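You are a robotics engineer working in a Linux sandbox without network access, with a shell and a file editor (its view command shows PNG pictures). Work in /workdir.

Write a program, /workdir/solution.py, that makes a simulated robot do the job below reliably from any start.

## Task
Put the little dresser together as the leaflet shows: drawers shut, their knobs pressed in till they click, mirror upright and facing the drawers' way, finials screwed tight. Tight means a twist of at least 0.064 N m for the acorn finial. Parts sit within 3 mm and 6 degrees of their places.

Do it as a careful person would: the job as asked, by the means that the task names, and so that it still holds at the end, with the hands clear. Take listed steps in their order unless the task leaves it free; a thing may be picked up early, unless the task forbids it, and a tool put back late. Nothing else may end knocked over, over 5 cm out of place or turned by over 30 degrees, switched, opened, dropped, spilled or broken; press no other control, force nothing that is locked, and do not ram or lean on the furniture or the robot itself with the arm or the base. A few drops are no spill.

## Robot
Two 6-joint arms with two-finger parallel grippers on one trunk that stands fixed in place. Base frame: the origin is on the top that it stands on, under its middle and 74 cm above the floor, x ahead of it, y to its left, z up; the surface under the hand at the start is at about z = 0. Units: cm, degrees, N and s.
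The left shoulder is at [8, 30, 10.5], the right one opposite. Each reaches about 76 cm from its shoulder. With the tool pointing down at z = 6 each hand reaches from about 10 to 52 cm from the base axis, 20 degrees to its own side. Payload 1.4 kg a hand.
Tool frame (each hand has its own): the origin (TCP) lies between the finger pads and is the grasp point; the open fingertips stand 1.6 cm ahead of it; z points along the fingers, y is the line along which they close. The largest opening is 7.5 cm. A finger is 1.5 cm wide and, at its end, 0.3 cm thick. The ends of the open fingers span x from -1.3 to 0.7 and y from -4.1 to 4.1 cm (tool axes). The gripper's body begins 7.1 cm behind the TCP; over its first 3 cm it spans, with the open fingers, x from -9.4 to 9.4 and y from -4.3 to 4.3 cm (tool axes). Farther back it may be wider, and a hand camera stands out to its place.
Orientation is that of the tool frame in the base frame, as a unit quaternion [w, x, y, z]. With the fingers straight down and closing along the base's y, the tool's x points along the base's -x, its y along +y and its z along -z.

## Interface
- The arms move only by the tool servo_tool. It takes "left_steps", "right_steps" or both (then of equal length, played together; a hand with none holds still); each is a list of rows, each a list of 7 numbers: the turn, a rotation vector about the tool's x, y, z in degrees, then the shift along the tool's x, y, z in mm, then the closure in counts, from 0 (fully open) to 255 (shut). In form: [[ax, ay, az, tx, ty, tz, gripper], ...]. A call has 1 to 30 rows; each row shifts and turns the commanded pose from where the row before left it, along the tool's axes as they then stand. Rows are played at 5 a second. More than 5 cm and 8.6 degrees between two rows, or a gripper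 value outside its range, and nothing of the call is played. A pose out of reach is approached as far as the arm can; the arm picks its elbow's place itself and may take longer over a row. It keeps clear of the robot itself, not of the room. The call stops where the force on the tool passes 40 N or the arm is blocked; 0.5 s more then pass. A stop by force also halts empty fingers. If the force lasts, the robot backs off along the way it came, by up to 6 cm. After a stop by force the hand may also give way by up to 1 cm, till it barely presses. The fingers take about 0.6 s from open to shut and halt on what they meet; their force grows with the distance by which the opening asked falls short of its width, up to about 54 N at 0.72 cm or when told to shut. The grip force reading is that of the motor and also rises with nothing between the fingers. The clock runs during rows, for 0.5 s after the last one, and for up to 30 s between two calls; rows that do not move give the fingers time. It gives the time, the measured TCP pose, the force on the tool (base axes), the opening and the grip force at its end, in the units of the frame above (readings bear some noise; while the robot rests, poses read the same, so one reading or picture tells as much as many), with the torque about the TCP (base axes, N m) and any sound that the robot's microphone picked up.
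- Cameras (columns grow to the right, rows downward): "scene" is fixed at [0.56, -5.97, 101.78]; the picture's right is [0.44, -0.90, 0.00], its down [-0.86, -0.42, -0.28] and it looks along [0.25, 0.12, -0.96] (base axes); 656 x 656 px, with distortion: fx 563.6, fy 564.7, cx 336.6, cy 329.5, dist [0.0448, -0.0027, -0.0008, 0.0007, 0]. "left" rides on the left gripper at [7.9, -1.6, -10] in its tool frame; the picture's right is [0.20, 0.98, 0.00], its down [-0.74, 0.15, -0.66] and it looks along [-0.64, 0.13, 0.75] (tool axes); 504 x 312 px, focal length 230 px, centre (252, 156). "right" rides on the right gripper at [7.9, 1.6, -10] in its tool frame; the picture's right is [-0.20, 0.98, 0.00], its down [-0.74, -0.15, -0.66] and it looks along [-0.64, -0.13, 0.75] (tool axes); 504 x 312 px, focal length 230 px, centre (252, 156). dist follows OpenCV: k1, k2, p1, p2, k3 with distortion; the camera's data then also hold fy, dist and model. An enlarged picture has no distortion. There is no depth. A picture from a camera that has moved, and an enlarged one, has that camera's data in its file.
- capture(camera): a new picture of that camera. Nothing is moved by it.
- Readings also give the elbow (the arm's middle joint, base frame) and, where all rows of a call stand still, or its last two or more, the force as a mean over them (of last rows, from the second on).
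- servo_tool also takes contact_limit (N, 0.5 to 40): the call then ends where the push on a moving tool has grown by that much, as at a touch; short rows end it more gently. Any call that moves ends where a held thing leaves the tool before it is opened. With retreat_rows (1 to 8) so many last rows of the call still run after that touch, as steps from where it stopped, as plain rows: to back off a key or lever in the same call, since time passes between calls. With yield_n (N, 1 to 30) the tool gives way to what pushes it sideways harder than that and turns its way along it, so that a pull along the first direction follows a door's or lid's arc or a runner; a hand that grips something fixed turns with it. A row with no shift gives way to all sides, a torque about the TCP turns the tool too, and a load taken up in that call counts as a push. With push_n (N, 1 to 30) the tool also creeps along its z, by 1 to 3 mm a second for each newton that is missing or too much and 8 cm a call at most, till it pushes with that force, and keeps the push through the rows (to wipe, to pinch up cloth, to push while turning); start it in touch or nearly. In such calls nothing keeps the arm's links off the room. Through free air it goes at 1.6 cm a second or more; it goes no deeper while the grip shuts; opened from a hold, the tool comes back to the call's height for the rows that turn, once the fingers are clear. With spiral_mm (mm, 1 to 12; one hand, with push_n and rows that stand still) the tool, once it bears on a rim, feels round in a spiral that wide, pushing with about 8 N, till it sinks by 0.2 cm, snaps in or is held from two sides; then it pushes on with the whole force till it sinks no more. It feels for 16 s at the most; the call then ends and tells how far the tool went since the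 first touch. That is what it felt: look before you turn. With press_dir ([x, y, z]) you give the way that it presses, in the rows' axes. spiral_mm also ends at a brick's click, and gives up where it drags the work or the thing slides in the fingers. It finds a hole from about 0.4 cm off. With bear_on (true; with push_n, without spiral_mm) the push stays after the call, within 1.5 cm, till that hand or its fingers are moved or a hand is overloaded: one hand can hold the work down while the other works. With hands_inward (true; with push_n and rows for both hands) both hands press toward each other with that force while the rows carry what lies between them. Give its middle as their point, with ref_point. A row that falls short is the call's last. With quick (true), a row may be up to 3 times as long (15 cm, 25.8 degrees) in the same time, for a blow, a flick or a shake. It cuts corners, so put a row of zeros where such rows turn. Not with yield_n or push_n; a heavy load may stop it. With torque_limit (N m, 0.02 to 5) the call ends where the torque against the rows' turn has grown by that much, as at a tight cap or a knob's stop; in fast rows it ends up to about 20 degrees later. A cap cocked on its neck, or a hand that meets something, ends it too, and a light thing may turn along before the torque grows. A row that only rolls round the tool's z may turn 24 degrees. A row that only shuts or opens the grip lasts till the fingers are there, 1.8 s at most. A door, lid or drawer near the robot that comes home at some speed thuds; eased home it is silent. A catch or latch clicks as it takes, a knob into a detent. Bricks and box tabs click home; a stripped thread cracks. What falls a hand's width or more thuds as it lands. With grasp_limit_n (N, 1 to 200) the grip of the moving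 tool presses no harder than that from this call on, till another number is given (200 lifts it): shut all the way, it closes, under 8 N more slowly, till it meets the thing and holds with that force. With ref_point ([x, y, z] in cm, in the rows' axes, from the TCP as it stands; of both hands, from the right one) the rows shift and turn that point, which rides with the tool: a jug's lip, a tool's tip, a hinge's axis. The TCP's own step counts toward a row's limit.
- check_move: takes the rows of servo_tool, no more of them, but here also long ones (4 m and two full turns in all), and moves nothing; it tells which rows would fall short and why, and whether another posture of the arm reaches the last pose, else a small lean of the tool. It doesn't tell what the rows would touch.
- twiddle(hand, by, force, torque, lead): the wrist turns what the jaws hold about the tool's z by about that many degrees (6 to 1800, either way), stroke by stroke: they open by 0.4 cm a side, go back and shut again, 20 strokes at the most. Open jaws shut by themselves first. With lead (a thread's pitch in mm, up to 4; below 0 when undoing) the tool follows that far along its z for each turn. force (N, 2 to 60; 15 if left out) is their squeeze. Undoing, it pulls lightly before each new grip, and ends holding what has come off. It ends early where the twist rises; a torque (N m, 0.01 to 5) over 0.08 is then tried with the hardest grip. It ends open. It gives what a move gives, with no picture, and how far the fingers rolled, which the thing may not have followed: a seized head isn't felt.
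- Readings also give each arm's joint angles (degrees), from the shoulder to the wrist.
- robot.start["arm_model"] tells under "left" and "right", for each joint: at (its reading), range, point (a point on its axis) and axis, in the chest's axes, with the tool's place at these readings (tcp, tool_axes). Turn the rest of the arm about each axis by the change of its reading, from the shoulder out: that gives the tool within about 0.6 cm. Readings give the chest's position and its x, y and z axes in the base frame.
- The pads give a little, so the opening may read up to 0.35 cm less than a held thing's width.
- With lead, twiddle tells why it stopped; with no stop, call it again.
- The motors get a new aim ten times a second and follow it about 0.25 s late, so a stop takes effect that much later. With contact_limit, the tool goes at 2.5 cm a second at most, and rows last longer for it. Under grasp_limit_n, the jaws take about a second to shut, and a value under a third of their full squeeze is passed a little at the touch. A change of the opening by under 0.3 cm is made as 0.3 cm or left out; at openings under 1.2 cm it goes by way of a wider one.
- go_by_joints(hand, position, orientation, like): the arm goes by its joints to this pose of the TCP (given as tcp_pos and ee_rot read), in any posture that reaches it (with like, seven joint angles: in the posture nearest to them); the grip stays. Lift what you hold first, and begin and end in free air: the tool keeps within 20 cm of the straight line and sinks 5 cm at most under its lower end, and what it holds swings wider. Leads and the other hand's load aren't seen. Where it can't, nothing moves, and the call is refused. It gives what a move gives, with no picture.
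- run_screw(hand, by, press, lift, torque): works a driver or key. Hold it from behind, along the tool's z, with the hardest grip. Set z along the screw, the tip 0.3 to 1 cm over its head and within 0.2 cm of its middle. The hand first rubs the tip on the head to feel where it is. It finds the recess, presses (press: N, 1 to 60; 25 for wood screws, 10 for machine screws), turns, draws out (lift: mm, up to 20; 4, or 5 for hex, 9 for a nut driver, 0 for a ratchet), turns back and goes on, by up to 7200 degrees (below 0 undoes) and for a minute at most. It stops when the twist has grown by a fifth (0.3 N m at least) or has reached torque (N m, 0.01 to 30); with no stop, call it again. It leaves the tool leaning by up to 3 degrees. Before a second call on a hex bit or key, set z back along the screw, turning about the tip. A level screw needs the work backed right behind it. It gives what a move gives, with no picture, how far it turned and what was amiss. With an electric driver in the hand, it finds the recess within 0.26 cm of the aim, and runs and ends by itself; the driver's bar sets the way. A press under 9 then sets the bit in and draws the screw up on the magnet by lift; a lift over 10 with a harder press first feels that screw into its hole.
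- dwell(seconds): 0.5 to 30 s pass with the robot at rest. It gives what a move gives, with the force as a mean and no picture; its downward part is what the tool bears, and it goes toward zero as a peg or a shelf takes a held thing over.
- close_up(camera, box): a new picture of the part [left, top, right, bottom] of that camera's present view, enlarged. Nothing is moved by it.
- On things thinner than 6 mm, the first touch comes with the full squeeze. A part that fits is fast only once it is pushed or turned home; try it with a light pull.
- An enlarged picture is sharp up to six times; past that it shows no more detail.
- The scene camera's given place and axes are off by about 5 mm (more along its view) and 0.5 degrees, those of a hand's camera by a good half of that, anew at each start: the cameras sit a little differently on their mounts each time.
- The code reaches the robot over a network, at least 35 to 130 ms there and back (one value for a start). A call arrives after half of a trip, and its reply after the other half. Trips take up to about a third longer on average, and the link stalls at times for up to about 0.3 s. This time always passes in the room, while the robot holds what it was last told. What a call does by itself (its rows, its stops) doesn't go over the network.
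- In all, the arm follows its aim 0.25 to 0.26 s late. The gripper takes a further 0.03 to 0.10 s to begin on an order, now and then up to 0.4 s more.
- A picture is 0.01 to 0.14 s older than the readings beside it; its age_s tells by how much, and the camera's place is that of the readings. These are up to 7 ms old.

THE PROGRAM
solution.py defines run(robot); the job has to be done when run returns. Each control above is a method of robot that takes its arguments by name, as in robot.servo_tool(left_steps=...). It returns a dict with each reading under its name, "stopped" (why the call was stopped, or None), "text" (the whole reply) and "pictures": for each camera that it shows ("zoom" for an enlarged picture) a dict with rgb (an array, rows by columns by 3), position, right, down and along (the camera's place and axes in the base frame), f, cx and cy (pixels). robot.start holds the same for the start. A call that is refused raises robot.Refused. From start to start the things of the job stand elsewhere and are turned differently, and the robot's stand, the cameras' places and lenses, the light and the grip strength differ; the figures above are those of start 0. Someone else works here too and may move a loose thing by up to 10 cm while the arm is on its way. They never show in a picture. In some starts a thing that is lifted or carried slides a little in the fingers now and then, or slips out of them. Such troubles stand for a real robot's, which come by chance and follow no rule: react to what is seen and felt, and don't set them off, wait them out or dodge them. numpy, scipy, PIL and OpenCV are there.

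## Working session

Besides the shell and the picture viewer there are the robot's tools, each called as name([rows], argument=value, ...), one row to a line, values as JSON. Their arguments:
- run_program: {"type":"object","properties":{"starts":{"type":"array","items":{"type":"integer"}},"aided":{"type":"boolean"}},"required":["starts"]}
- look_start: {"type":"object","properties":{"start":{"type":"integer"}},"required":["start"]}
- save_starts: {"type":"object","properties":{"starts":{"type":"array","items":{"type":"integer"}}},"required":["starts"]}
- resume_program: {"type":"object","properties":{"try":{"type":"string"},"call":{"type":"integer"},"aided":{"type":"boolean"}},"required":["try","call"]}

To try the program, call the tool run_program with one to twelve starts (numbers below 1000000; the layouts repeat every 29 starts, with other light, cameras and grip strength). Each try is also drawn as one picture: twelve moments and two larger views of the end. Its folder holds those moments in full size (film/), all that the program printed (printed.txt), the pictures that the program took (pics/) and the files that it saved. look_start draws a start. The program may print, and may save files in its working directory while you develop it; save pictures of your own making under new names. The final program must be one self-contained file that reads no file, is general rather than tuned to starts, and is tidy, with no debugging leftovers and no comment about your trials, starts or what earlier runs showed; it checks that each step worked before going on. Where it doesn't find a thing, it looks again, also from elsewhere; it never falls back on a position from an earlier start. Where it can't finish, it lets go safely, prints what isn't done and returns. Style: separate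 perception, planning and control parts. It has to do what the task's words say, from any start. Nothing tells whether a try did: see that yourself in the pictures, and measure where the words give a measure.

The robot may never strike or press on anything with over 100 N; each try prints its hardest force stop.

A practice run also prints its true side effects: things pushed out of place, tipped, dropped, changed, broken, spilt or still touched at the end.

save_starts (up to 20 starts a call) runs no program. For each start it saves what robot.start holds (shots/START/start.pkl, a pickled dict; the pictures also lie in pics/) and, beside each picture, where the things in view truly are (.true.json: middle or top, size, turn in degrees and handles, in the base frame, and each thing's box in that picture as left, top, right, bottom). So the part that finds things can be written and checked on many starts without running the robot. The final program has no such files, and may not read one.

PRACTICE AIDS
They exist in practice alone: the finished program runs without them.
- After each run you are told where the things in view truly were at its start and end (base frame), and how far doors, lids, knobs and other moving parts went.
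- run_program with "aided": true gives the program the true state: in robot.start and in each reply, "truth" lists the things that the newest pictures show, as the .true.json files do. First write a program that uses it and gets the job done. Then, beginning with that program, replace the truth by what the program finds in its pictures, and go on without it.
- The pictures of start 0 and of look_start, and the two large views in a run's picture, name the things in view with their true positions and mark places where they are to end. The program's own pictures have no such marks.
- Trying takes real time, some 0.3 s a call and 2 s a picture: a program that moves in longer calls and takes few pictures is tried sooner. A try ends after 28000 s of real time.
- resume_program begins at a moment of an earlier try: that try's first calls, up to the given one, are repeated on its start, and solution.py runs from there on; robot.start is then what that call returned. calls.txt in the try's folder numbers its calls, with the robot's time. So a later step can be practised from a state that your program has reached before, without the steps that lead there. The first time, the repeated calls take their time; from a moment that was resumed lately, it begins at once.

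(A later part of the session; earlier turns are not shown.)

resume_program(try="037_start17", call=442, aided=true)

```text
start 17: the program ran to its end; ended at 761 s after 22 calls; force stops 0; side effects: mini chest is still touched; mini finial0 is still touched; picture: runs/038_start17/film.png
truly, at the start (base frame, cm): little teal chest middle [27.0, 1.1, 4.9], turned -18.0 degrees; little drawer middle [23.7, 19.3, 2.8], turned -91.0 degrees; little drawer middle [37.2, 19.1, 2.8], turned -91.0 degrees; scalloped rail middle [27.7, -24.8, 2.4], turned -91.0 degrees; mirror post middle [20.8, -19.2, 8.4], turned -91.0 degrees; arched mirror middle [35.7, -24.9, 7.8], turned -91.0 degrees; brass drawer knob middle [23.2, 30.3, 2.4], turned -91.0 degrees; brass drawer knob middle [31.2, 30.2, 2.4], turned -91.0 degrees; acorn finial middle [12.6, -21.1, 1.2], turned 139.0 degrees; acorn finial middle [29.4, -13.1, 1.8], turned -109.0 degrees; dresser leaflet middle [57.6, -18.3, 13.3], turned -90.0 degrees; yellow t-shirt middle [58.9, 15.6, 3.5], its own corners (two of the hem, then the upper outer ends) [[61.3, 9.6, 0.1], [56.6, 14.7, 0.1], [60.0, 26.2, 0.1], [62.8, 18.0, 0.1]], the middle of its top edge [61.0, 17.2, 7.7], 17% lying open; dresser project board middle [30.5, -1.3, 1.4], turned -91.0 degrees
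truly, at the end (base frame, cm): little teal chest middle [35.3, -1.3, 4.9], turned -89.0 degrees; little drawer middle [23.7, 19.3, 2.8], turned -91.0 degrees; little drawer middle [37.2, 19.1, 2.8], turned -91.0 degrees; scalloped rail middle [37.4, -1.3, 8.9], turned -89.0 degrees; mirror post middle [37.2, 7.3, 15.0], turned -89.0 degrees; mirror post middle [37.5, -9.2, 15.0], turned 91.0 degrees; arched mirror middle [37.3, -0.8, 18.6], turned -89.0 degrees; brass drawer knob middle [23.2, 30.3, 2.4], turned -91.0 degrees; brass drawer knob middle [31.2, 30.2, 2.4], turned -91.0 degrees; acorn finial middle [37.6, -9.2, 24.0], turned -46.0 degrees; dresser project board middle [30.5, -1.3, 1.4], turned -91.0 degrees; dresser leaflet middle [57.6, -18.3, 13.3], turned -90.0 degrees; yellow t-shirt middle [58.9, 15.6, 3.5], its own corners (two of the hem, then the upper outer ends) [[61.3, 9.6, 0.1], [56.6, 14.7, 0.1], [60.0, 26.2, 0.1], [62.8, 18.0, 0.1]], the middle of its top edge [61.0, 17.2, 7.7], 17% lying open
[464 761s] FAILED fin3 Trouble('the finial or its seat is not where it was')
[464 761s] end pics 6 cpu 4 wall 108
```

```bash
cd /workdir; ls; ls src dev runs | head -150; wc -l src/*.py
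```

```text
dev
pics
runs
shots
solution.py
src
start0
dev:
D.json
ba.py
ba2.py
base.py
build.py
e.py
e1.py
e2.py
e3.py
e_.py
ed.py
harness.py
j0.pkl
j16.pkl
kin.py
lg.sh
lib.py
m.png
m2.png
mk.sh
mkstate.py
mock.py
models0.py
mont.py
ov.py
rep.py
showbrace.py
skip.py
src_old
t1.py
t10.py
t11.py
t12.py
t13.py
t14.py
t15.py
t16.py
t17.py
t18.py
t19.py
t2.py
t20.py
t21.py
t22.py
t23.py
t24.py
t25.py
t26.py
t27.py
t28.py
t29.py
t3.py
t30.py
t4.py
t5.py
t6.py
t7.py
t8.py
t9.py
x.py
x1.py
x2.py
x3.py
x4.py
y1.py

runs:
002_start1
003_start0
004_start19
005_start0
006_start19
007_start0
007_start17
007_start19
008_start0
008_start16
009_start0
009_start16
010_start0
010_start16
011_start0
012_start0
012_start7
013_start0
014_start0
015_start0
016_start0
017_start0
018_start0
018_start13
018_start5
019_start0
019_start13
019_start5
020_start0
021_start0
022_start0
022_start5
023_start0
023_start17
023_start5
024_start0
024_start17
024_start5
025_start5
026_start5
027_start0
027_start17
027_start7
028_start0
028_start17
028_start7
029_start0
029_start11
029_start17
029_start4
030_start11
030_start17
030_start4
031_start11
032_start11
033_start17
034_start17
035_start17
036_start17
037_start17
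038_start17

src:
00_head.py
10_geom.py
20_shapes.py
25_kit.py
30_vision.py
35_bench.py
40_plan.py
45_planner.py
50_control.py
55_skills.py
60_job.py
    16 src/00_head.py
   180 src/10_geom.py
   103 src/20_shapes.py
   123 src/25_kit.py
   391 src/30_vision.py
   234 src/35_bench.py
   314 src/40_plan.py
   271 src/45_planner.py
   338 src/50_control.py
   304 src/55_skills.py
   197 src/60_job.py
  2471 total
```

```bash
cd /workdir; cat dev/lg.sh; dev/lg.sh 038_start17 442 470 'zzzz' 260; cat dev/x1.py
```

```text
#!/bin/bash
# lg.sh RUN FROMCALL TOCALL [grep -v pattern]
awk -v a=$2 -v b=$3 '/^\[/{n=substr($1,2)+0; if(n>=a&&n<=b)print}' /workdir/runs/$1/log.txt | grep -v "${4:-zzzz}" | sed 's/  */ /g; s/\[ /[/g; s/ \]/]/g' | cut -c1-${5:-190}
[442 709s] == fin3
[444 712s] gap right 3.9 None -> 3.91 0.1
[445 714s] glide right want [0. 1.21 -9.38 8.17 0. 0.] left [-0.01 0.65 0.27 0.24 0.11 -0.36] err [0.06 0.12 -0.52]
[446 714s] measure 1 finial ev 0.81/167 mv 0.14/0.9 post ev 0.52/51 mv 0.08/0.4 chest ev 0.00/0 mv 0.05/0.2 ABSENT post ev 0.00/0 mv 0.03/0.2 ABSENT mirror ev 0.62/91 mv 0.20/1.9 hands 0.00/0.0 0.06/0.3 cpu 0.2
[446 714s] check finial in 0.44 tip 0.44 aside [0. -0. 0.] turn [-0.5 0.2 -0.]
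[447 714s] TRUTH acorn finial [36.4, -10.5, 24.0] 27.0 0
[447 714s] arc 26 [-0.11 0.86 -0.5] [0.77 -0.4 -0.5]
[448 717s] gap left 0 15 -> 0.0 42.0
[449 725s] travel left to [30.65 8.97 10.77] q [-47. -12. 34. -46. 27. 104.] left [-1.04 -0.38 -0.56 0.52 1.25 1.76] cpu 0.1
[450 725s] measure 1 chest ev 0.84/197 mv 0.06/0.4 hands 0.21/0.5 0.00/0.0 cpu 0.1
[451 727s] glide left want [-1.19 0.56 3.56 -4.16 1.95 2.16] left [-0.76 0.14 0.39 0.16 0.6 0.82] err [-0.29 -0.04 -0.28]
[452 729s] press left [-0. -0. -12.] () moved [-0.08 -0.15 0.03] turned [-0.8 0. -0.3]
[453 730s] gap right 3.5 None -> 3.49 0.1
[453 730s] near limit right [7.1 13.6 -25. 6. 61.4 82.1]
[455 741s] travel right to [39. -11.9 28.09] q [10. 12. -23. 0. 60. 84.] left [0.05 0.41 -0.09 7.08 1.51 0.53] cpu 0.1
[457 741s] measure 2 finial ev 0.78/204 mv 0.13/0.6 post ev 0.67/208 mv 0.14/0.6 chest ev 0.00/0 mv 0.12/0.5 ABSENT post ev 0.75/98 mv 0.18/0.3 mirror ev 0.78/269 mv 0.35/2.4 hands 0.00/0.0 0.17/0.2 cpu 0.7
[457 741s] check finial in 0.43 tip 0.43 aside [0.01 0.01 0.] turn [-0.6 0.6 -0.]
[457 741s] near limit right [8.2 12.8 -23.4 -3.9 62.8 80.]
[458 745s] glide right want [2.03 2.42 3.84 4.99 1.53 -1.27] left [1.28 4.93 -4.35 9.52 -2.37 -0.63] err [-1.28 0.02 -1.8]
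[458 745s] near limit right [10.1 13.6 -16. -1.4 63.1 79.1]
[459 747s] glide right want [1.28 4.93 -4.35 9.52 -2.37 -0.63] left [1.05 5.7 -5.76 10.02 -2.29 -0.3] err [-0.88 -0.03 -1.55]
[459 747s] near limit right [10.9 10.9 -12.4 -4.4 61.6 78.6]
[460 750s] gap right 0 4 -> 0.07 0.0
[462 760s] glide right want [41.59 0.03 0.37 -1.13 -119.32 -154.12] left [-0.48 -0.75 -1.35 -5.09 1.47 -1.05] err [1.05 1.54 0.95]
[462 760s] STROKE 4 0.0 0.07 F [-0.9, -10.1, -4.5] M [0.09, 0.06, 0.06] lag [0.72 0.59 -0.5 -1.09 0.5 -1.92] 
[463 761s] gap right 3.5 None -> 3.56 0.0
[464 761s] measure 1 finial ev 0.00/0 mv 0.04/0.0 ABSENT post ev 0.00/0 mv 0.04/0.0 ABSENT chest ev 0.00/0 mv 0.04/0.0 ABSENT post ev 0.00/0 mv 0.04/0.0 ABSENT mirror ev 0.30/175 mv 0.09/0.9 hands 0.00/0.0 0.70/1.4 cpu 0.7
[464 761s] check finial in 0.43 tip 0.43 aside [0.01 0.01 0.] turn [-0.6 0.6 -0.]
[464 761s] FAILED fin3 Trouble('the finial or its seat is not where it was')
[464 761s] Traceback (most recent call last):
[464 761s] end pics 6 cpu 4 wall 108
def tr(job,name='finial'):
    for h in job.link.hands[1:]: 
        r2=job.link.call('capture',camera=h.side)
        for t in r2.get('truth') or []:
            if any(n in t['name'] for n in name.split()): t['centre'][2]>10 and log('TRUTH',*[v for k,v in t.items() if k not in ('box','size','foot_top_z')])
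def fin(self):
    B=self.bench; hand=self.link.right
    for h in self.link.hands: self.rest(h)
    log([ (f.known, f.pose[:3,3]) for f in B.finials])
    finial=B.finials[0]
    seat=self.finial_seat(1,finial); DEV['seat']=self.seat=seat
    ahead=B.chest.pose[:3,1]
    self.fetch(seat,[hand],seat.depth+1.8,0,liking=lambda tool:-angle_between(tool[:3,2]*(1,1,0),turn(EZ,60)[:3,:3]@ahead)/60,grip=20)
    self.watch_entry(hand,seat,across=seat.entry-hand.camera.pose[:3,3])
    self.check(seat,first=True)
    self.line_up(hand,seat,seat.depth+0.35)
    tr(self,'finial post mirror')
_steps2=Job.steps
Job.steps=lambda self:_steps2(self)+[('fin',lambda:fin(self))]
def state(self):
    seat=self.seat
    return seat.depth-seat.short()
def fin2(self):
    B=self.bench; hand=self.link.right; seat=self.seat
    hand.glide(seat.tool(seat.depth-0.3),pace=0.05,free=False); self.check(seat)
    for f,sway in ((1.5,0.1),(3,0.2),(5,0.2)):
        hand.press(seat.tool(seat.short()-0.2),f*seat.way_in,seat.entry,sway,14); self.check(seat)
    hand.relax(); self.check(seat); tr(self)
    grip=inverse(seat.part.local); centre=seat.entry
    arc=[turn_about(centre,EZ,-a)@seat.tool(seat.short()) for a in range(0,125,5)]
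    q=hand.kinematics.solve(np.array(arc)); log('slack',hand.kinematics.slack(q-hand.offset).round(0)); log('clear',self.planner.room(hand,without=[B.posts[1]],alone=True).clearance(q).round(1))
    self.rest(hand.other)
    n=int(np.argmin(np.r_[hand.kinematics.slack(q-hand.offset)>6,False]))
    for k in range(0,n-1,6):
        hand.glide(*arc[k+1:min(k+7,n)],pace=0.4,free=False); self.check(seat,hands=[hand]); tr(self)
_steps3=Job.steps
Job.steps=lambda self:_steps3(self)+[('fin2',lambda:fin2(self))]
def stroke(self,hand,seat,arc,G,n=None):
    frame=pose(apply(seat.part.pose,(0,0,2.0)),self.bench.chest.pose[:3,:3])@shift(z=-2.0)
    tools=[frame@a for a in arc[:n]]
    hand.settle(tools[0],tolerance=0.15,tries=2)
    hand.set_gap(0,G); g=DEV['reply'][hand.side+'_grasp_force']; gap=hand.gap
    hand.glide(*tools[1:],pace=0.7,free=False); r=DEV['reply']
    lag=hand.kinematics.solve(hand.command)-hand.joints
    log('STROKE',G,g,gap,'F',r[hand.side+'_force'],'M',r[hand.side+'_moment'],'lag',lag,r.get('heard') or '')
    return tools
def fin3(self):
    B=self.bench; hand=self.link.right; seat=self.seat; finial=seat.part
    self.leave(hand,seat); self.check(seat,hands=[hand]); tr(self)
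    frame=pose(seat.pose()[:3,3],B.chest.pose[:3,:3])
    arc=self.planner.swing(hand,finial,frame,[Grip(finial.kind.head,EY,-t,1.0,2.4,0).tool for t in (45,52,60)],3.5)
    log('arc',len(arc),arc[0][:3,2],arc[-1][:3,2])
    self.brace(hand.other,seat,self.swept(hand,arc[::3],3.5),12,blind=0.0)
    self.arc=arc=[inverse(frame)@a for a in arc]
    hand.set_gap(3.5)
    self.travel(hand,hand.reach(shift(z=3.0)@frame@arc[0]@shift(z=-1)),insist=False); self.check(seat,first=True,hands=[hand])
    for k in range(8):
        tools=stroke(self,hand,seat,arc,4)
        hand.set_gap(3.5)
        if k<3: self.check(seat,hands=[hand])
        hand.glide(*tools[::-1],pace=0.8); self.check(seat,hands=[hand]); tr(self)
_steps4=Job.steps
Job.steps=lambda self:_steps4(self)+[('fin3',lambda:fin3(self))]
```

```bash
cd /workdir; cat src/50_control.py
```

```text
# ======================================================================================================
# Control: moving soft arms exactly
# ======================================================================================================

STIFFNESS = np.radians([80.0, 80.0, 80.0, 10.0, 10.0, 10.0])


class Trouble(Exception):
    """A step did not work."""


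class Blocked(Trouble):
    """The robot has cut a move short."""


class Guarded(Blocked):
    """The robot has cut a move short to keep clear of itself."""


class Offsets:
    """How far the true joint angles lie from their readings, in a state of posture, travel and push.

    A Gaussian process with shares for the joints' zeros, the arm's footing, bending, play and give under load."""

    ZEROS, BENDING, PLAY, GIVE = np.array([1.5, 1.5, 1.5, 1.5, 1.5, 2.0]), 0.33, 0.13, 0.07
    FOOTING = np.r_[0.65, 0.65, 0.5, np.radians([0.5, 0.5, 0.5])]

    def __init__(self, kinematics):
        self.kinematics, self.samples, self.rest = kinematics, [], np.zeros(6)

    def state(self, joints, travel, push):
        """Rows of joint values: the three given, then what each error of the footing amounts to."""
        lever = pose(self.kinematics.points[0] - self.kinematics.forward(joints)[:3, 3])
        footing = np.linalg.lstsq(self.kinematics.jacobian(joints), twist_matrix(lever) * self.FOOTING, rcond=1e-3)[0]
        return np.vstack([joints, travel, push, footing.T])

    def _kernel(self, a, b):
        apart = a[:, None, :3] - b[None, :, :3]
        near = np.exp(-0.5 * np.sum((apart[:, :, 0] / (35, 30, 30, 35, 35, 70)) ** 2, 2))
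        values = self.ZEROS ** 2 + self.BENDING ** 2 * near[..., None] + self.PLAY ** 2 * np.exp(-np.abs(apart[:, :, 1]) / 1.5)
        values += self.GIVE ** 2 * a[:, None, 2] * b[None, :, 2] * np.exp(-np.abs(apart[:, :, 2]) / 6)
        blocks = np.einsum('abi,ij->aibj', values, np.eye(6)) + np.einsum('aki,bkj->aibj', a[:, 3:], b[:, 3:])
        return blocks.reshape(6 * len(a), 6 * len(b))

    def predict(self, state):
        mean, prior = self.rest - self.GIVE * state[2], self._kernel(state[None], state[None])
        if not self.samples:
            return mean, prior
        cross = self._kernel(state[None], self.states)
        return mean + cross @ self.weights, prior - cross @ self.precision @ cross.T

    def learn(self, state, before, after):
        """Keeps what a picture added, given the mean and covariance before and after it."""
        (mean, cov), (new_mean, new_cov) = before, after
        information = np.linalg.inv(new_cov) - np.linalg.inv(cov)
        pull = np.linalg.solve(new_cov, new_mean) - np.linalg.solve(cov, mean) + information @ (self.GIVE * state[2])
        fading = np.linalg.inv(np.eye(6) + information * 0.03 ** 2)
        information, pull = fading @ information, fading @ pull
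        if self.samples and norm(self.samples[-1][0][:3] - state[:3]) < 0.3:
            _, earlier, earlier_pull = self.samples.pop()
            information, pull = information + earlier, pull + earlier_pull
        self.samples.append((state, information, pull))
        if len(self.samples) > 30:
            postures = np.array([sample[0][0] for sample in self.samples])
            self.samples.pop(int(np.argmin([np.abs(postures[i + 1:] - postures[i]).max(1).min() for i in range(26)])))
        self.states, information = np.array([s[0] for s in self.samples]), block_diag(*[s[1] for s in self.samples])
        gain = np.linalg.inv(np.eye(len(information)) + information @ self._kernel(self.states, self.states))
        self.weights, self.precision = gain @ np.concatenate([s[2] for s in self.samples]), gain @ information
        self.rest = self.rest + new_mean - self.predict(state)[0]


class Leads:
    """How far a command has to run ahead of each joint: its sag, and its friction in the way that it moves."""

    def __init__(self):
        self.values = np.c_[np.zeros(6), (0.4, 0.75, 0.9, 1.0, 0.8, 0.85)]
        self.cov = np.tile(np.diag([0.5 ** 2, 0.2 ** 2]), (6, 1, 1))

    @property
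    def friction(self):
        return self.values[:, 1]

    def lead(self, ways):
        return self.values[:, 0] + self.friction * ways

    def unsettle(self, degrees):
        self.cov[:, 0, 0] += degrees ** 2

    def learn(self, joint, way, lead):
        row = np.array([1.0, way])
        gain = self.cov[joint] @ row / (row @ self.cov[joint] @ row + 0.15 ** 2)
        self.values[joint] += gain * np.clip(lead - row @ self.values[joint], -1.5, 1.5)
        self.cov[joint] -= np.outer(gain, row @ self.cov[joint]) - np.diag([0.05 ** 2, 0.02 ** 2])


class Link:
    """The robot's calls. Every reply brings both hands up to date."""

    def __init__(self, robot):
        self.robot, self.sounds = robot, []
        self.left, self.right = self.hands = [Hand(self, side, robot.start) for side in ('left', 'right')]

    def call(self, name, **arguments):
        try:
            reply = getattr(self.robot, name)(**arguments)
        except self.robot.Refused as refusal:
            raise Trouble(f'{name} was refused: {refusal}') from refusal
        for hand in self.hands:
            hand.read(reply)
        self.sounds += re.findall(r'\w+', str(reply.get('heard') or '').lower())
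        return reply

    def heard(self, *words):
        return any(word in self.sounds for word in words)

    def picture(self, camera, box=None):
        if box is None:
            return self.call('capture', camera=camera)['pictures'][camera]
        return self.call('close_up', camera=camera, box=[float(side) for side in box])['pictures']['zoom']

    def play(self, commands, **options):
        """Plays lists of commanded postures, one for each hand that moves."""
        aims = {hand: hand.aims(postures) for hand, postures in commands.items()}
        count = max(len(poses) for poses in aims.values())
        for start in range(0, count - 1, 30):
            chunks = {hand: (poses + poses[-1:] * count)[start:min(start + 31, count)] for hand, poses in aims.items()}
            reply = self.call('servo_tool', **{hand.side + '_steps': hand.rows(poses) for hand, poses in chunks.items()}, **options)
            short = re.search(r'row (\d+): ([^;]*); short by ([\d.]+) cm and ([\d.]+) deg', str(reply.get('text', '')))
            for hand, poses in chunks.items():
                hand.command = poses[-1]
                hand.locate()
                if reply.get('stopped'):
                    hand.aim_anew(hand.kinematics.forward(hand.joints))
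                elif short and 'meet' in short[2]:
                    ends = poses[int(short[1]) - 1:int(short[1]) + 1]
                    missing = np.max(np.array(short.groups()[2:], float) / np.maximum(distance(*ends), 1e-3))
                    hand.aim_anew(blend(*ends, 1 - min(missing, 1)))
                elif short:
                    hand.aim_anew(hand.command if np.abs(hand.push).max() < 5 else hand.kinematics.forward(hand.joints))
            if reply.get('stopped'):
                raise Blocked(f'a move was stopped: {reply["stopped"]}')
            if short and ('meet' in short[2] or float(short[3]) > 1):
                raise Guarded(f'a move was cut short: {short[2]}')


class Hand:
    """One arm. Postures and poses that it is given are true ones; it allows for its offsets, sag and friction."""

    def __init__(self, link, side, start):
        self.link, self.side = link, side
        self.kinematics = Kinematics(start['arm_model'][side], np.array(start['chest position']))
        self.offsets, self.leads, self.travel, self.closure = Offsets(self.kinematics), Leads(), np.zeros(6), 0
        self.joints = self.kinematics.from_readings(start[side + '_joint angles'])
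        self.node, self.gap, self.load = Node(side + ' hand'), None, None
        self.command, self.bracing, self.bent = self.kinematics.forward(self.joints), None, np.zeros(6)
        self.read(start)
        self.camera = Node(side + ' camera', inverse(self.command) @ camera_pose(start['pictures'][side]), parent=self.node)
        self.camera.doubt(0.2, 0.3)
        self.body = Body(self.kinematics, self.camera.local[1, 3])

    @property
    def other(self):
        return self.link.right if self is self.link.left else self.link.left

    @property
    def pose(self):
        return self.node.pose

    @property
    def posture(self):
        return self.joints + self.offset

    def read(self, reply):
        if self.side + '_joint angles' not in reply:
            return
        joints = self.kinematics.from_readings(reply[self.side + '_joint angles'])
        gap = float(reply[self.side + '_finger_gap'])
        if gap != self.gap:
            self.gap, self.node.shape = gap, finger_shape(gap)
        self.travel = self.travel + np.abs(joints - self.joints)
        self.joints = joints
        self.locate()

    @property
    def push(self):
        """By how much each joint's command leads beyond what friction explains."""
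        lead = np.nan_to_num(self.kinematics.solve(self.command) - self.joints - self.leads.lead(0))
        return lead - np.clip(lead, -self.leads.friction, self.leads.friction)

    @property
    def state(self):
        return self.offsets.state(self.joints, self.travel, self.push)

    def locate(self):
        self.offset, self.offset_cov = self.offsets.predict(self.state)
        self.node.local = self.kinematics.forward(self.posture)
        jacobian = self._tool_jacobian()
        self.node.cov = jacobian @ self.offset_cov @ jacobian.T

    def distrust(self):
        """Widens the doubt about its pose, until the next reading."""
        self.offset_cov, self.node.cov = 6 * self.offset_cov, 6 * self.node.cov

    def _tool_jacobian(self):
        axes = self.pose[:3, :3].T
        return block_diag(axes, axes) @ self.kinematics.jacobian(self.posture)

    def learn(self, cov):
        """Takes in the pose that a fit has given the hand's node."""
        back = np.linalg.inv(self._tool_jacobian())
        after = self.offset + back @ difference(self.kinematics.forward(self.posture), self.pose), back @ cov @ back.T
        self.offsets.learn(self.state, (self.offset, self.offset_cov), after)
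        self.locate()

    def reach(self, tool):
        """The posture for a pose of the tool, or the nearest that the joints allow."""
        return self.kinematics.nearest([tool], self.offset)[0]

    def spheres(self):
        """The arm with the gripper's body, and the fingers."""
        arm, gripper, fingers, _ = self.body.spheres(self.posture[None], self.gap)
        return np.vstack([arm[0], gripper[0]]), fingers[0]

    def as_read(self):
        """The arm with the gripper's body where the robot takes them to be, and where they are commanded."""
        postures = np.array([self.joints] + [self.kinematics.solve(self.command)] * bool(self.push.any()))
        return np.concatenate(self.body.spheres(postures, self.gap)[:2], 1).reshape(-1, 4)

    def bulk(self):
        """Spheres that fill all of it, with its load."""
        arm, fingers = self.spheres()
        load = moved_beads(self.load.pose[None], self.load.kind.beads)[0, ::3] if self.load else np.zeros((0, 4))
        return np.vstack([arm, fingers[::2], load])

    def aims(self, postures):
        """Commanded poses, from the present one through some postures, at most a row apart."""
        aims, limits = [self.command], self.kinematics.limits
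        for goal in self.kinematics.forward(np.clip(np.atleast_2d(postures), limits[:, 0] + 0.3, limits[:, 1] - 0.3)):
            cm, degrees = distance(aims[-1], goal)
            aims += [blend(aims[-1], goal, share) for share in np.linspace(0, 1, int(max(cm / 4.8, degrees / 8.4)) + 2)[1:]]
        return aims

    def rows(self, aims):
        steps = [difference(a, b) for a, b in zip(aims, aims[1:])]
        return [np.r_[np.degrees(step[3:]), 10 * step[:3]].tolist() + [self.closure] for step in steps]

    def aim_anew(self, command):
        """Gives the command as a whole pose, for the robot has changed it on the way."""
        self.command = command
        self.locate()
        self.leads.unsettle(1.0)
        orientation = np.roll(Rotation.from_matrix(command[:3, :3]).as_quat(), 1)
        with contextlib.suppress(Trouble):
            self.link.call('go_by_joints', hand=self.side, position=command[:3, 3].tolist(), orientation=orientation.tolist())

    def bending(self, force, point=None):
        """The lead of each joint that makes the tool press with a force (N, base axes) at a point."""
        arm = np.zeros(3) if point is None else point - self.pose[:3, 3]
        return np.degrees(self.kinematics.jacobian(self.posture).T @ np.r_[force, np.cross(arm, force)]) / 100 / STIFFNESS

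    def commands(self, postures):
        """Commands that make the joints pass through true postures, and the way that each joint moves."""
        shares = np.linspace(0, 1, len(postures))[:, None]
        moved = np.abs(np.diff(np.vstack([self.posture, postures]), axis=0)).sum(0)
        final = self.offsets.predict(self.offsets.state(postures[-1] - self.offset, self.travel + moved, self.push))[0]
        aims = postures - self.offset - shares * (final - self.offset)
        padded = np.vstack([self.joints, aims, aims[-1]])
        ways = np.clip((padded[2:] - padded[:-2]) / 0.02, -1, 1) * (moved > 0.1)
        ways[-1] = ways[max(len(ways) - 2, 0)]
        staying = np.clip(self.kinematics.solve(self.command), *(self.joints + self.leads.lead(way) for way in (-0.6, 0.6)))
        return np.where(moved > 0.1, aims + self.leads.lead(ways), staying), ways

    def follow(self, way, pace=1.0, free=True):
        """Goes along a list of postures. A move through free air also teaches the leads."""
        postures = paced(self.kinematics, np.vstack([self.posture, way]), pace)
        commands, ways = self.commands(postures)
        start, wanted, self.bent = self.joints, postures[-1] - self.posture, np.zeros(6)
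        self.link.play({self: np.vstack([commands, commands[-1]])})
        if free and np.abs(self.push).max() > 3.5:
            self.aim_anew(self.kinematics.forward(self.joints + self.leads.lead(0)))
            raise Blocked(f'something holds the {self.side} arm back')
        if free:
            self.leads.unsettle(min(0.4, 0.1 + 0.01 * norm(self.joints - start)))
            steady = np.all(ways[-4:] * ways[-1] > 0.5, 0) & (np.abs(wanted) > 0.1)
            for joint in np.flatnonzero(steady):
                self.leads.learn(joint, np.sign(ways[-1, joint]), commands[-1, joint] - self.joints[joint])

    def line(self, *tools):
        """Postures along straight lines through tool poses."""
        line = [self.pose]
        for tool in tools:
            cm, degrees = distance(line[-1], tool)
            line += [blend(line[-1], tool, share) for share in np.linspace(0, 1, int(max(cm, degrees / 4)) + 2)[1:]]
        way = self.kinematics.nearest(line[1:], self.offset)
        if not np.isfinite(way).all() or distance(self.kinematics.forward(way[-1]), tools[-1])[0] > 1.5:
            raise Trouble('a pose is out of reach')
        return way

    def glide(self, *tools, pace=0.25, free=True):
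        self.follow(self.line(*tools), pace, free)

    def settle(self, tool, point=None, tolerance=0.08, tries=4):
        """Glides to a pose, and again while a point that rides with the tool (base frame, as it will lie) is off."""
        local = np.zeros(3) if point is None else apply(inverse(tool), point)
        for _ in range(tries):
            if norm(apply(self.pose, local) - apply(tool, local)) < tolerance and distance(self.pose, tool)[1] < 1.2:
                break
            self.glide(tool)

    def pressing(self, tool, force, point, sway=0.0, rows=8):
        """Commands that go to a pose while the push at a point grows to a force. Sway circles it sideways."""
        shares = np.linspace(0, 1, rows + 1)[1:]
        across = unit(np.cross(force, (0.8, 0.1, 0.6)))
        angles, radii = np.arange(rows) * np.radians(55), sway * np.minimum(np.minimum(3 * shares, 6 * (1 - shares)), 1)
        circle = radii[:, None] * (np.outer(np.cos(angles), across) + np.outer(np.sin(angles), np.cross(unit(force), across)))
        tools = [pose(aside) @ blend(self.pose, tool, min(2 * share, 1)) for aside, share in zip(circle, shares)]
        before, self.bent = self.bent, self.bending(force, point)
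        return self.commands(self.kinematics.nearest(tools, self.offset))[0] + before + np.outer(shares, self.bent - before)

    def press(self, *arguments, **options):
        commands = self.pressing(*arguments, **options)
        self.link.play({self: np.vstack([commands, commands[-1]])})

    def easing(self):
        """Commands that take the push off every joint."""
        now, slack, self.bent = self.kinematics.solve(self.command), self.joints + self.leads.lead(0), np.zeros(6)
        return np.linspace(now, slack, int(np.abs(slack - now).max() / 2.5) + 3)[1:]

    def relax(self):
        self.link.play({self: self.easing()})

    def set_gap(self, gap, force=None):
        """Opens or shuts the fingers, pressing no harder than force."""
        self.closure = int(np.clip(round((1 - (gap + 0.04) / OPEN) * 255), 0, 255)) if gap > 0 else 255
        options = {} if force is None else {'grasp_limit_n': force}
        self.link.play({self: [self.kinematics.solve(self.command)] * 2}, **options)
```

```bash
cd /workdir; cat src/55_skills.py
```

```text
class Worker:
    """Moves that need both the eyes and the hands: going, looking, taking and putting in."""

    def __init__(self, robot):
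        self.link = Link(robot)
        self.bench = Bench(self.link)
        self.planner = Planner(self.bench)

    def travel(self, hand, goal, insist=True):
        """Goes round everything to a posture. If need be, the other arm makes way."""
        self.unbrace(hand)
        for margin, yielding in ((1.5, False), (1.5, True), (0.8, False)):
            if yielding and not (insist and not hand.other.load and self.rest(hand.other)):
                continue
            way = self.planner.room(hand).path(hand.posture, goal, margin)
            if way is not None:
                with contextlib.suppress(Guarded):
                    return hand.follow(way[1:], 0.8)
        raise Trouble(f'the {hand.side} arm found no free way')

    def rest(self, hand):
        """Draws an arm back over its own base. Tells whether it had to move."""
        self.unbrace(hand)
        if np.abs(hand.posture - REST).max() < 5:
            return False
        self.travel(hand, REST, insist=False)
        return True

    def make_way(self, hand, tools):
        """Sends the other arm to rest unless it is well clear of where a hand is to work."""
        joints = hand.kinematics.solve(np.array(tools))
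        if bead_gaps(np.concatenate(hand.body.spheres(joints, hand.gap)[:3], 1), hand.other.bulk()).min() < 4:
            self.rest(hand.other)

    def watch(self, hand, points, **wishes):
        """Takes a hand's camera to where it sees some points. Tells whether there is such a place."""
        goal = self.planner.vantage(hand, points, **wishes)
        if goal is not None and np.abs(goal - hand.posture).max() > 0.2:
            self.travel(hand, goal, insist=False)
        return goal is not None

    def look(self, hands, subjects, points=None, wide=True, doubt=1.0, also=()):
        """Measures some parts in new pictures, and some more if they show. Tells whether all of the first were seen."""
        views = [self.bench.view(hand) for hand in hands if wide]
        views += [view for view in (self.bench.close_view(hand, points) for hand in hands if points is not None) if view]
        parts = list(dict.fromkeys([*subjects, *also]))
        for part in parts:
            part.loosen(doubt)
        return bool(views) and set(subjects) <= set(self.bench.measure(views, parts))

    def free_hands(self, point):
        """The hands that hold nothing, the one nearer to a point first."""
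        return sorted((hand for hand in self.link.hands if not hand.load), key=lambda hand: norm(hand.kinematics.points[0] - point))

    def inspect(self, part):
        """Looks at a loose part from close above, to be sure of it and of how it lies. Tells whether it is there."""
        bench, thought = self.bench, part.pose
        for hand, toward in itertools.product(self.free_hands(part.middle), (-EZ, EY - EZ)):
            if not self.watch(hand, part.surroundings(1.5), toward=2 * toward, blind=9.0):
                continue
            wide = bench.view(hand)
            part.loosen(3)
            if part in bench.measure([wide], [part]) or bench.find(part, [wide], part.middle, 5):
                if not part.kind.turned:
                    return True
                close = bench.close_view(hand, part.surroundings(0.8))
                if close and bench.orient(part, [close]) > 0.6:
                    bench.measure([wide, close], [part])
                    return True
            part.lay(thought)
        part.known = False
        return False

    def search(self, part):
        """Looks for a part all over the bench: with every camera from afar, then from above each stretch in turn."""
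        bench, shunned, part.known = self.bench, [], False
        stretches = apply(bench.board.pose, [(x, y, 0) for x in (0, 18, -18, 35, -35) for y in (-14, -1, 12)])
        for middle in [None] + sorted(stretches, key=lambda point: norm(point - part.middle)):
            if middle is None:
                for hand in self.link.hands:
                    self.rest(hand)
                views, middle, radius = bench.all_views(), bench.board.middle, 48
            else:
                hand, radius = self.free_hands(middle)[0], 18
                if not self.watch(hand, middle + 7 * np.array([EX, -EX, EY, -EY]), toward=-2 * EZ):
                    continue
                views = [bench.view(hand)]
            bench.measure(views)
            views = [view.frozen() for view in views]
            for _ in range(3):
                if not bench.find(part, views, middle, radius, shunned):
                    break
                shunned.append(part.middle)
                if self.inspect(part):
                    return
        raise Trouble(f'the {part.name} was not found')

    def take(self, part, choice, force=30):
        """Closes a hand on a part, looking at it on the way in."""
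        hand, grip = choice.hand, choice.grip
        part.place(choice.start)
        planned = part.pose
        self.make_way(hand, [planned @ grip.tool])
        hand.set_gap(grip.width + self.planner.SPARE)
        back = self.planner.room(hand).retreat(hand.kinematics.solve(planned @ grip.tool), 3.5)
        self.travel(hand, hand.reach(pose(back) @ planned @ grip.tool))
        for first in (True, False):
            near = apply(part.pose, grip.point + 2.2 * np.array(list(itertools.product((-1, 1), repeat=3))))
            if not self.look([hand], [part], near if not first or part.kind.turned else None, first, 1.0 if first else 0.4):
                part.known = False
                raise Trouble(f'the {part.name} is not where it was')
            if first:
                hand.glide(pose(unit(back) * max(norm(back) - 1.6, 1.9)) @ part.pose @ grip.tool)
        hand.settle(part.pose @ grip.tool, tolerance=0.15 if part.kind.turned else 0.2, tries=2)
        for rise in (0.05, 0.1, 0.2, 0.3):
            shut = moved_beads(hand.pose[None], finger_beads(grip.width - PAD_GIVE))
            if box_gaps(shut, self.planner.obstacles([part]))[0] < 0.2:
                hand.glide(shift(z=rise) @ part.pose @ grip.tool)
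        hand.set_gap(0, force)
        if not -0.55 < hand.gap - grip.width < 0.3:
            self.let_go(hand, grip.width)
            raise Trouble(f'the fingers missed the {part.name}')
        held = inverse(hand.pose) @ part.pose
        axis, point = held[:3, :3] @ grip.axis, apply(held, grip.point)
        held = shift(y=-point[1]) @ turn_about(point, np.cross(axis, EY), angle_between(axis, EY)) @ held
        part.ride(hand.node, hand.pose @ held, ((0.2, 0.08, 0.2), (1.5, 3.0, 1.5)), inverse(held))
        hand.load = part

    def lift(self, hand):
        """Raises what a hand has taken, a little at first in case the fingers have caught something fixed."""
        low = hand.pose
        hand.glide(shift(z=1.5) @ low, pace=0.2, free=False)
        if hand.pose[2, 3] < low[2, 3] + 0.5 and np.abs(hand.push).max() > 0.7:
            name = hand.load.name
            self.let_go(hand)
            raise Trouble(f'the {name} would not lift')
        hand.glide(shift(z=LIFT) @ low, pace=0.3)

    def let_go(self, hand, width=None, retreat=None):
        """Opens the fingers a little and draws them off whatever they held, through some poses if given."""
        part, hand.load = hand.load, None
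        if part and part.parent is hand.node:
            part.lay(self.bench.resting(part))
        hand.relax()
        hand.set_gap(min((width or hand.gap + 0.2) + self.planner.SPARE, OPEN))
        hand.glide(*retreat or [pose(self.planner.room(hand).retreat(hand.posture, 2.0)) @ hand.pose], pace=0.4)

    def move(self, part, choice):
        """Takes a part and sets it down elsewhere."""
        if choice is None:
            raise Trouble(f'the {part.name} cannot be brought into reach')
        hand = choice.hand
        self.take(part, choice)
        self.lift(hand)
        self.make_way(hand, [choice.end @ inverse(part.local)])
        self.travel(hand, hand.reach(shift(z=2.5) @ choice.end @ inverse(part.local)))
        if not self.look([hand], [part], part.corners):
            raise Trouble(f'the {part.name} is not in the hand as it should be')
        hand.settle(shift(z=0.5) @ choice.end @ inverse(part.local), tolerance=0.12)
        hand.glide(shift(z=-0.05) @ choice.end @ inverse(part.local), pace=0.08, free=False)
        part.lay(choice.end)
        self.let_go(hand)

    def fetch(self, seat, hands, hover, until, liking=None, grip=30, aside=np.eye(4)):
        """Takes a part and carries it to its line, hover short of the seat, in a grip that lets it go in as far as until."""
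        part = seat.part
        ends = [seat.pose(hover) @ aside, seat.pose(until)]
        for _ in range(3):
            if not part.known or part.parent is None and not self.inspect(part):
                self.search(part)
            choice = self.planner.choose(part, ends, hands, liking)
            if choice:
                break
            self.move(part, self.planner.station(part, ends, hands, liking))
        else:
            raise Trouble(f'no grip suits the {part.name}')
        hand = choice.hand
        seat.local = seat.local @ inverse(seat.pose(until)) @ choice.end
        self.take(part, choice, grip)
        if seat.cornered:
            self.planner.pick_corner(hand, seat)
        self.lift(hand)
        self.make_way(hand, [seat.tool(short) for short in (hover, until)])
        self.travel(hand, hand.reach(seat.pose(hover) @ aside @ inverse(part.local)))
        return hand

    @staticmethod
    def swept(hand, tools, gap):
        """Spheres that fill an arm at some poses of its tool: as they lie, and as the robot reads them."""
        joints = hand.kinematics.nearest(tools, hand.offset)
        return [np.concatenate(hand.body.spheres(postures, gap)[:parts], 1).reshape(-1, 4)
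                for postures, parts in ((joints, 3), (joints - hand.offset, 2))]

    def watch_entry(self, hand, seat, **wishes):
        """Brings the other hand's camera to where it sees a held part enter."""
        ahead = self.swept(hand, [seat.tool(seat.depth + 0.6, 1, 1), seat.tool(0)], hand.gap + 1.5)
        self.watch(hand.other, seat.landmarks(), spheres=ahead, **wishes)

    def brace(self, hand, seat, spheres, force, **wishes):
        """Holds the chest down with a hand's shut fingers, clear of some spheres. Tells whether there is room to."""
        self.unbrace(hand)
        if hand.gap > 0.2:
            hand.set_gap(0, 15)
        goal = self.planner.brace(hand, seat, spheres, **wishes)
        if goal is None:
            return False
        local = inverse(self.bench.chest.pose) @ hand.kinematics.forward(goal)
        self.travel(hand, hand.reach(shift(z=2.0) @ self.bench.chest.pose @ local), insist=False)
        self.look([hand], [self.bench.chest])
        hand.bracing = self.bench.chest.pose @ local
        hand.glide(hand.bracing, pace=0.12, free=False)
        hand.press(hand.bracing, -force * EZ, apply(hand.bracing, FINGERTIP))
        return True

    @staticmethod
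    def unbrace(hand):
        if hand.bracing is not None:
            hand.bracing = None
            hand.relax()
            hand.glide(shift(z=2.0) @ hand.pose, pace=0.3)

    def check(self, seat, first=False, hands=None):
        """Measures a part against its seat, with both hands' cameras unless told otherwise."""
        subjects = [seat.part] + (self.bench.posts if seat.part is self.bench.mirror else [seat.base])
        carriers = [node for node in seat.base.chain() if node is not self.bench.board]
        if seat.base in self.bench.posts:
            carriers += self.bench.posts + [self.bench.mirror]
        if not self.look(hands or self.link.hands, subjects, seat.landmarks(1.2), first, 1.0 if first else 0.5, carriers):
            raise Trouble(f'the {seat.part.name} or its seat is not where it was')

    def line_up(self, hand, seat, *stage, tolerance=0.1):
        """Brings a held part to a stage of its way, in free air."""
        for _ in range(3):
            hand.settle(seat.tool(*stage), apply(seat.pose(*stage), seat.tip), tolerance, 3)
            self.check(seat)
            aim = seat.pose(*stage)
            miss = apply(aim, seat.tip) - apply(seat.part.pose, seat.tip)
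            if norm(np.cross(miss, seat.way_in)) < 1.3 * tolerance and norm(miss) < 0.25 and seat.part.angle_to(aim) < 2:
                break

    def enter(self, hand, seat, force):
        """Lets a held part find its opening, with a light push that sways more and more."""
        self.check(seat, first=True)
        for _ in range(8):
            self.line_up(hand, seat, seat.depth + 0.35, 1, 1)
            hand.glide(seat.tool(seat.depth - 0.15, 1, 1), pace=0.06, free=False)
            for sway in (0.1, 0.25, 0.45):
                if seat.short() > seat.depth - 0.28:
                    hand.press(seat.tool(min(seat.short(), seat.depth) - 0.2), force * seat.way_in, seat.entry, sway, 14)
            if seat.depth - seat.catch - 0.1 < seat.short() < seat.depth - 0.2:
                hand.press(seat.tool(seat.depth - seat.catch - 0.3), force * seat.way_in, seat.entry, 0.1, 12)
            if self.caught(hand, seat):
                return
        raise Trouble(f'the {seat.part.name} would not go in')

    def hook_in(self, hand, seat, force, forces=()):
        """Lands a held part on its leading corner, draws that against the walls, sinks it and sets the part straight.

        With further forces, it is pushed home as well."""
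        self.check(seat, first=True)
        for share in (0.4, 0.3, 0.5) * 3:
            self.line_up(hand, seat, seat.depth + 0.6, 1, 1, tolerance=0.12)
            tip, down = apply(seat.pose(seat.depth), seat.tip), force * seat.way_in
            drawing = -share * force * seat.pose()[:3, :3] @ seat.inward
            hand.glide(seat.tool(seat.depth - 0.3, 1, 1), pace=0.06, free=False)
            hand.press(seat.tool(seat.depth - 0.35, 1, 1), 0.4 * down, tip, rows=5)
            hand.press(seat.tool(seat.depth - 0.4, -0.4, 1), 0.4 * down + drawing, tip, rows=10)
            for stage, sway in (((seat.depth - 0.6, -0.4, 1), 0.2), ((seat.depth - 0.7, -0.4, 0), 0.1)):
                if norm(seat.aside()) < 0.8:
                    hand.press(seat.tool(*stage), down + 0.7 * drawing, tip, sway, 14)
            if self.caught(hand, seat):
                if not forces or self.push_home(hand, seat, forces):
                    return
                self.draw_back(hand, seat)
        raise Trouble(f'the {seat.part.name} would not go in')

    def caught(self, hand, seat):
        """Tells whether a held part has found its opening. If not, it is drawn back."""
        self.check(seat)
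        if seat.short() < seat.depth - seat.catch and norm(seat.aside()) < 0.5:
            return True
        self.draw_back(hand, seat)
        return False

    @staticmethod
    def draw_back(hand, seat):
        hand.relax()
        hand.glide(pose((seat.short(seat.tip) - seat.depth - 0.5) * seat.way_in) @ hand.pose, pace=0.12, free=False)

    def push_home(self, hand, seat, forces):
        """Pushes a held part on, harder and harder. Tells whether it is then seen in its place."""
        for force in forces:
            hand.press(seat.tool(-0.05), force * seat.way_in, seat.entry, 0.15, 12)
            self.check(seat)
            if seat.short() < (0.1 if force < 10 else 0.2) or seat.short() > seat.depth - 0.2:
                break
        return seat.short() < 0.3 and seat.part.angle_to(seat.pose()) < 3.5

    def leave(self, hand, seat, retreat=None):
        """Lets go of a part in its seat."""
        seat.part.ride(seat.base, seat.pose(max(seat.short(), 0)), seat.play, pose(seat.mouth))
        self.let_go(hand, retreat=retreat)
```

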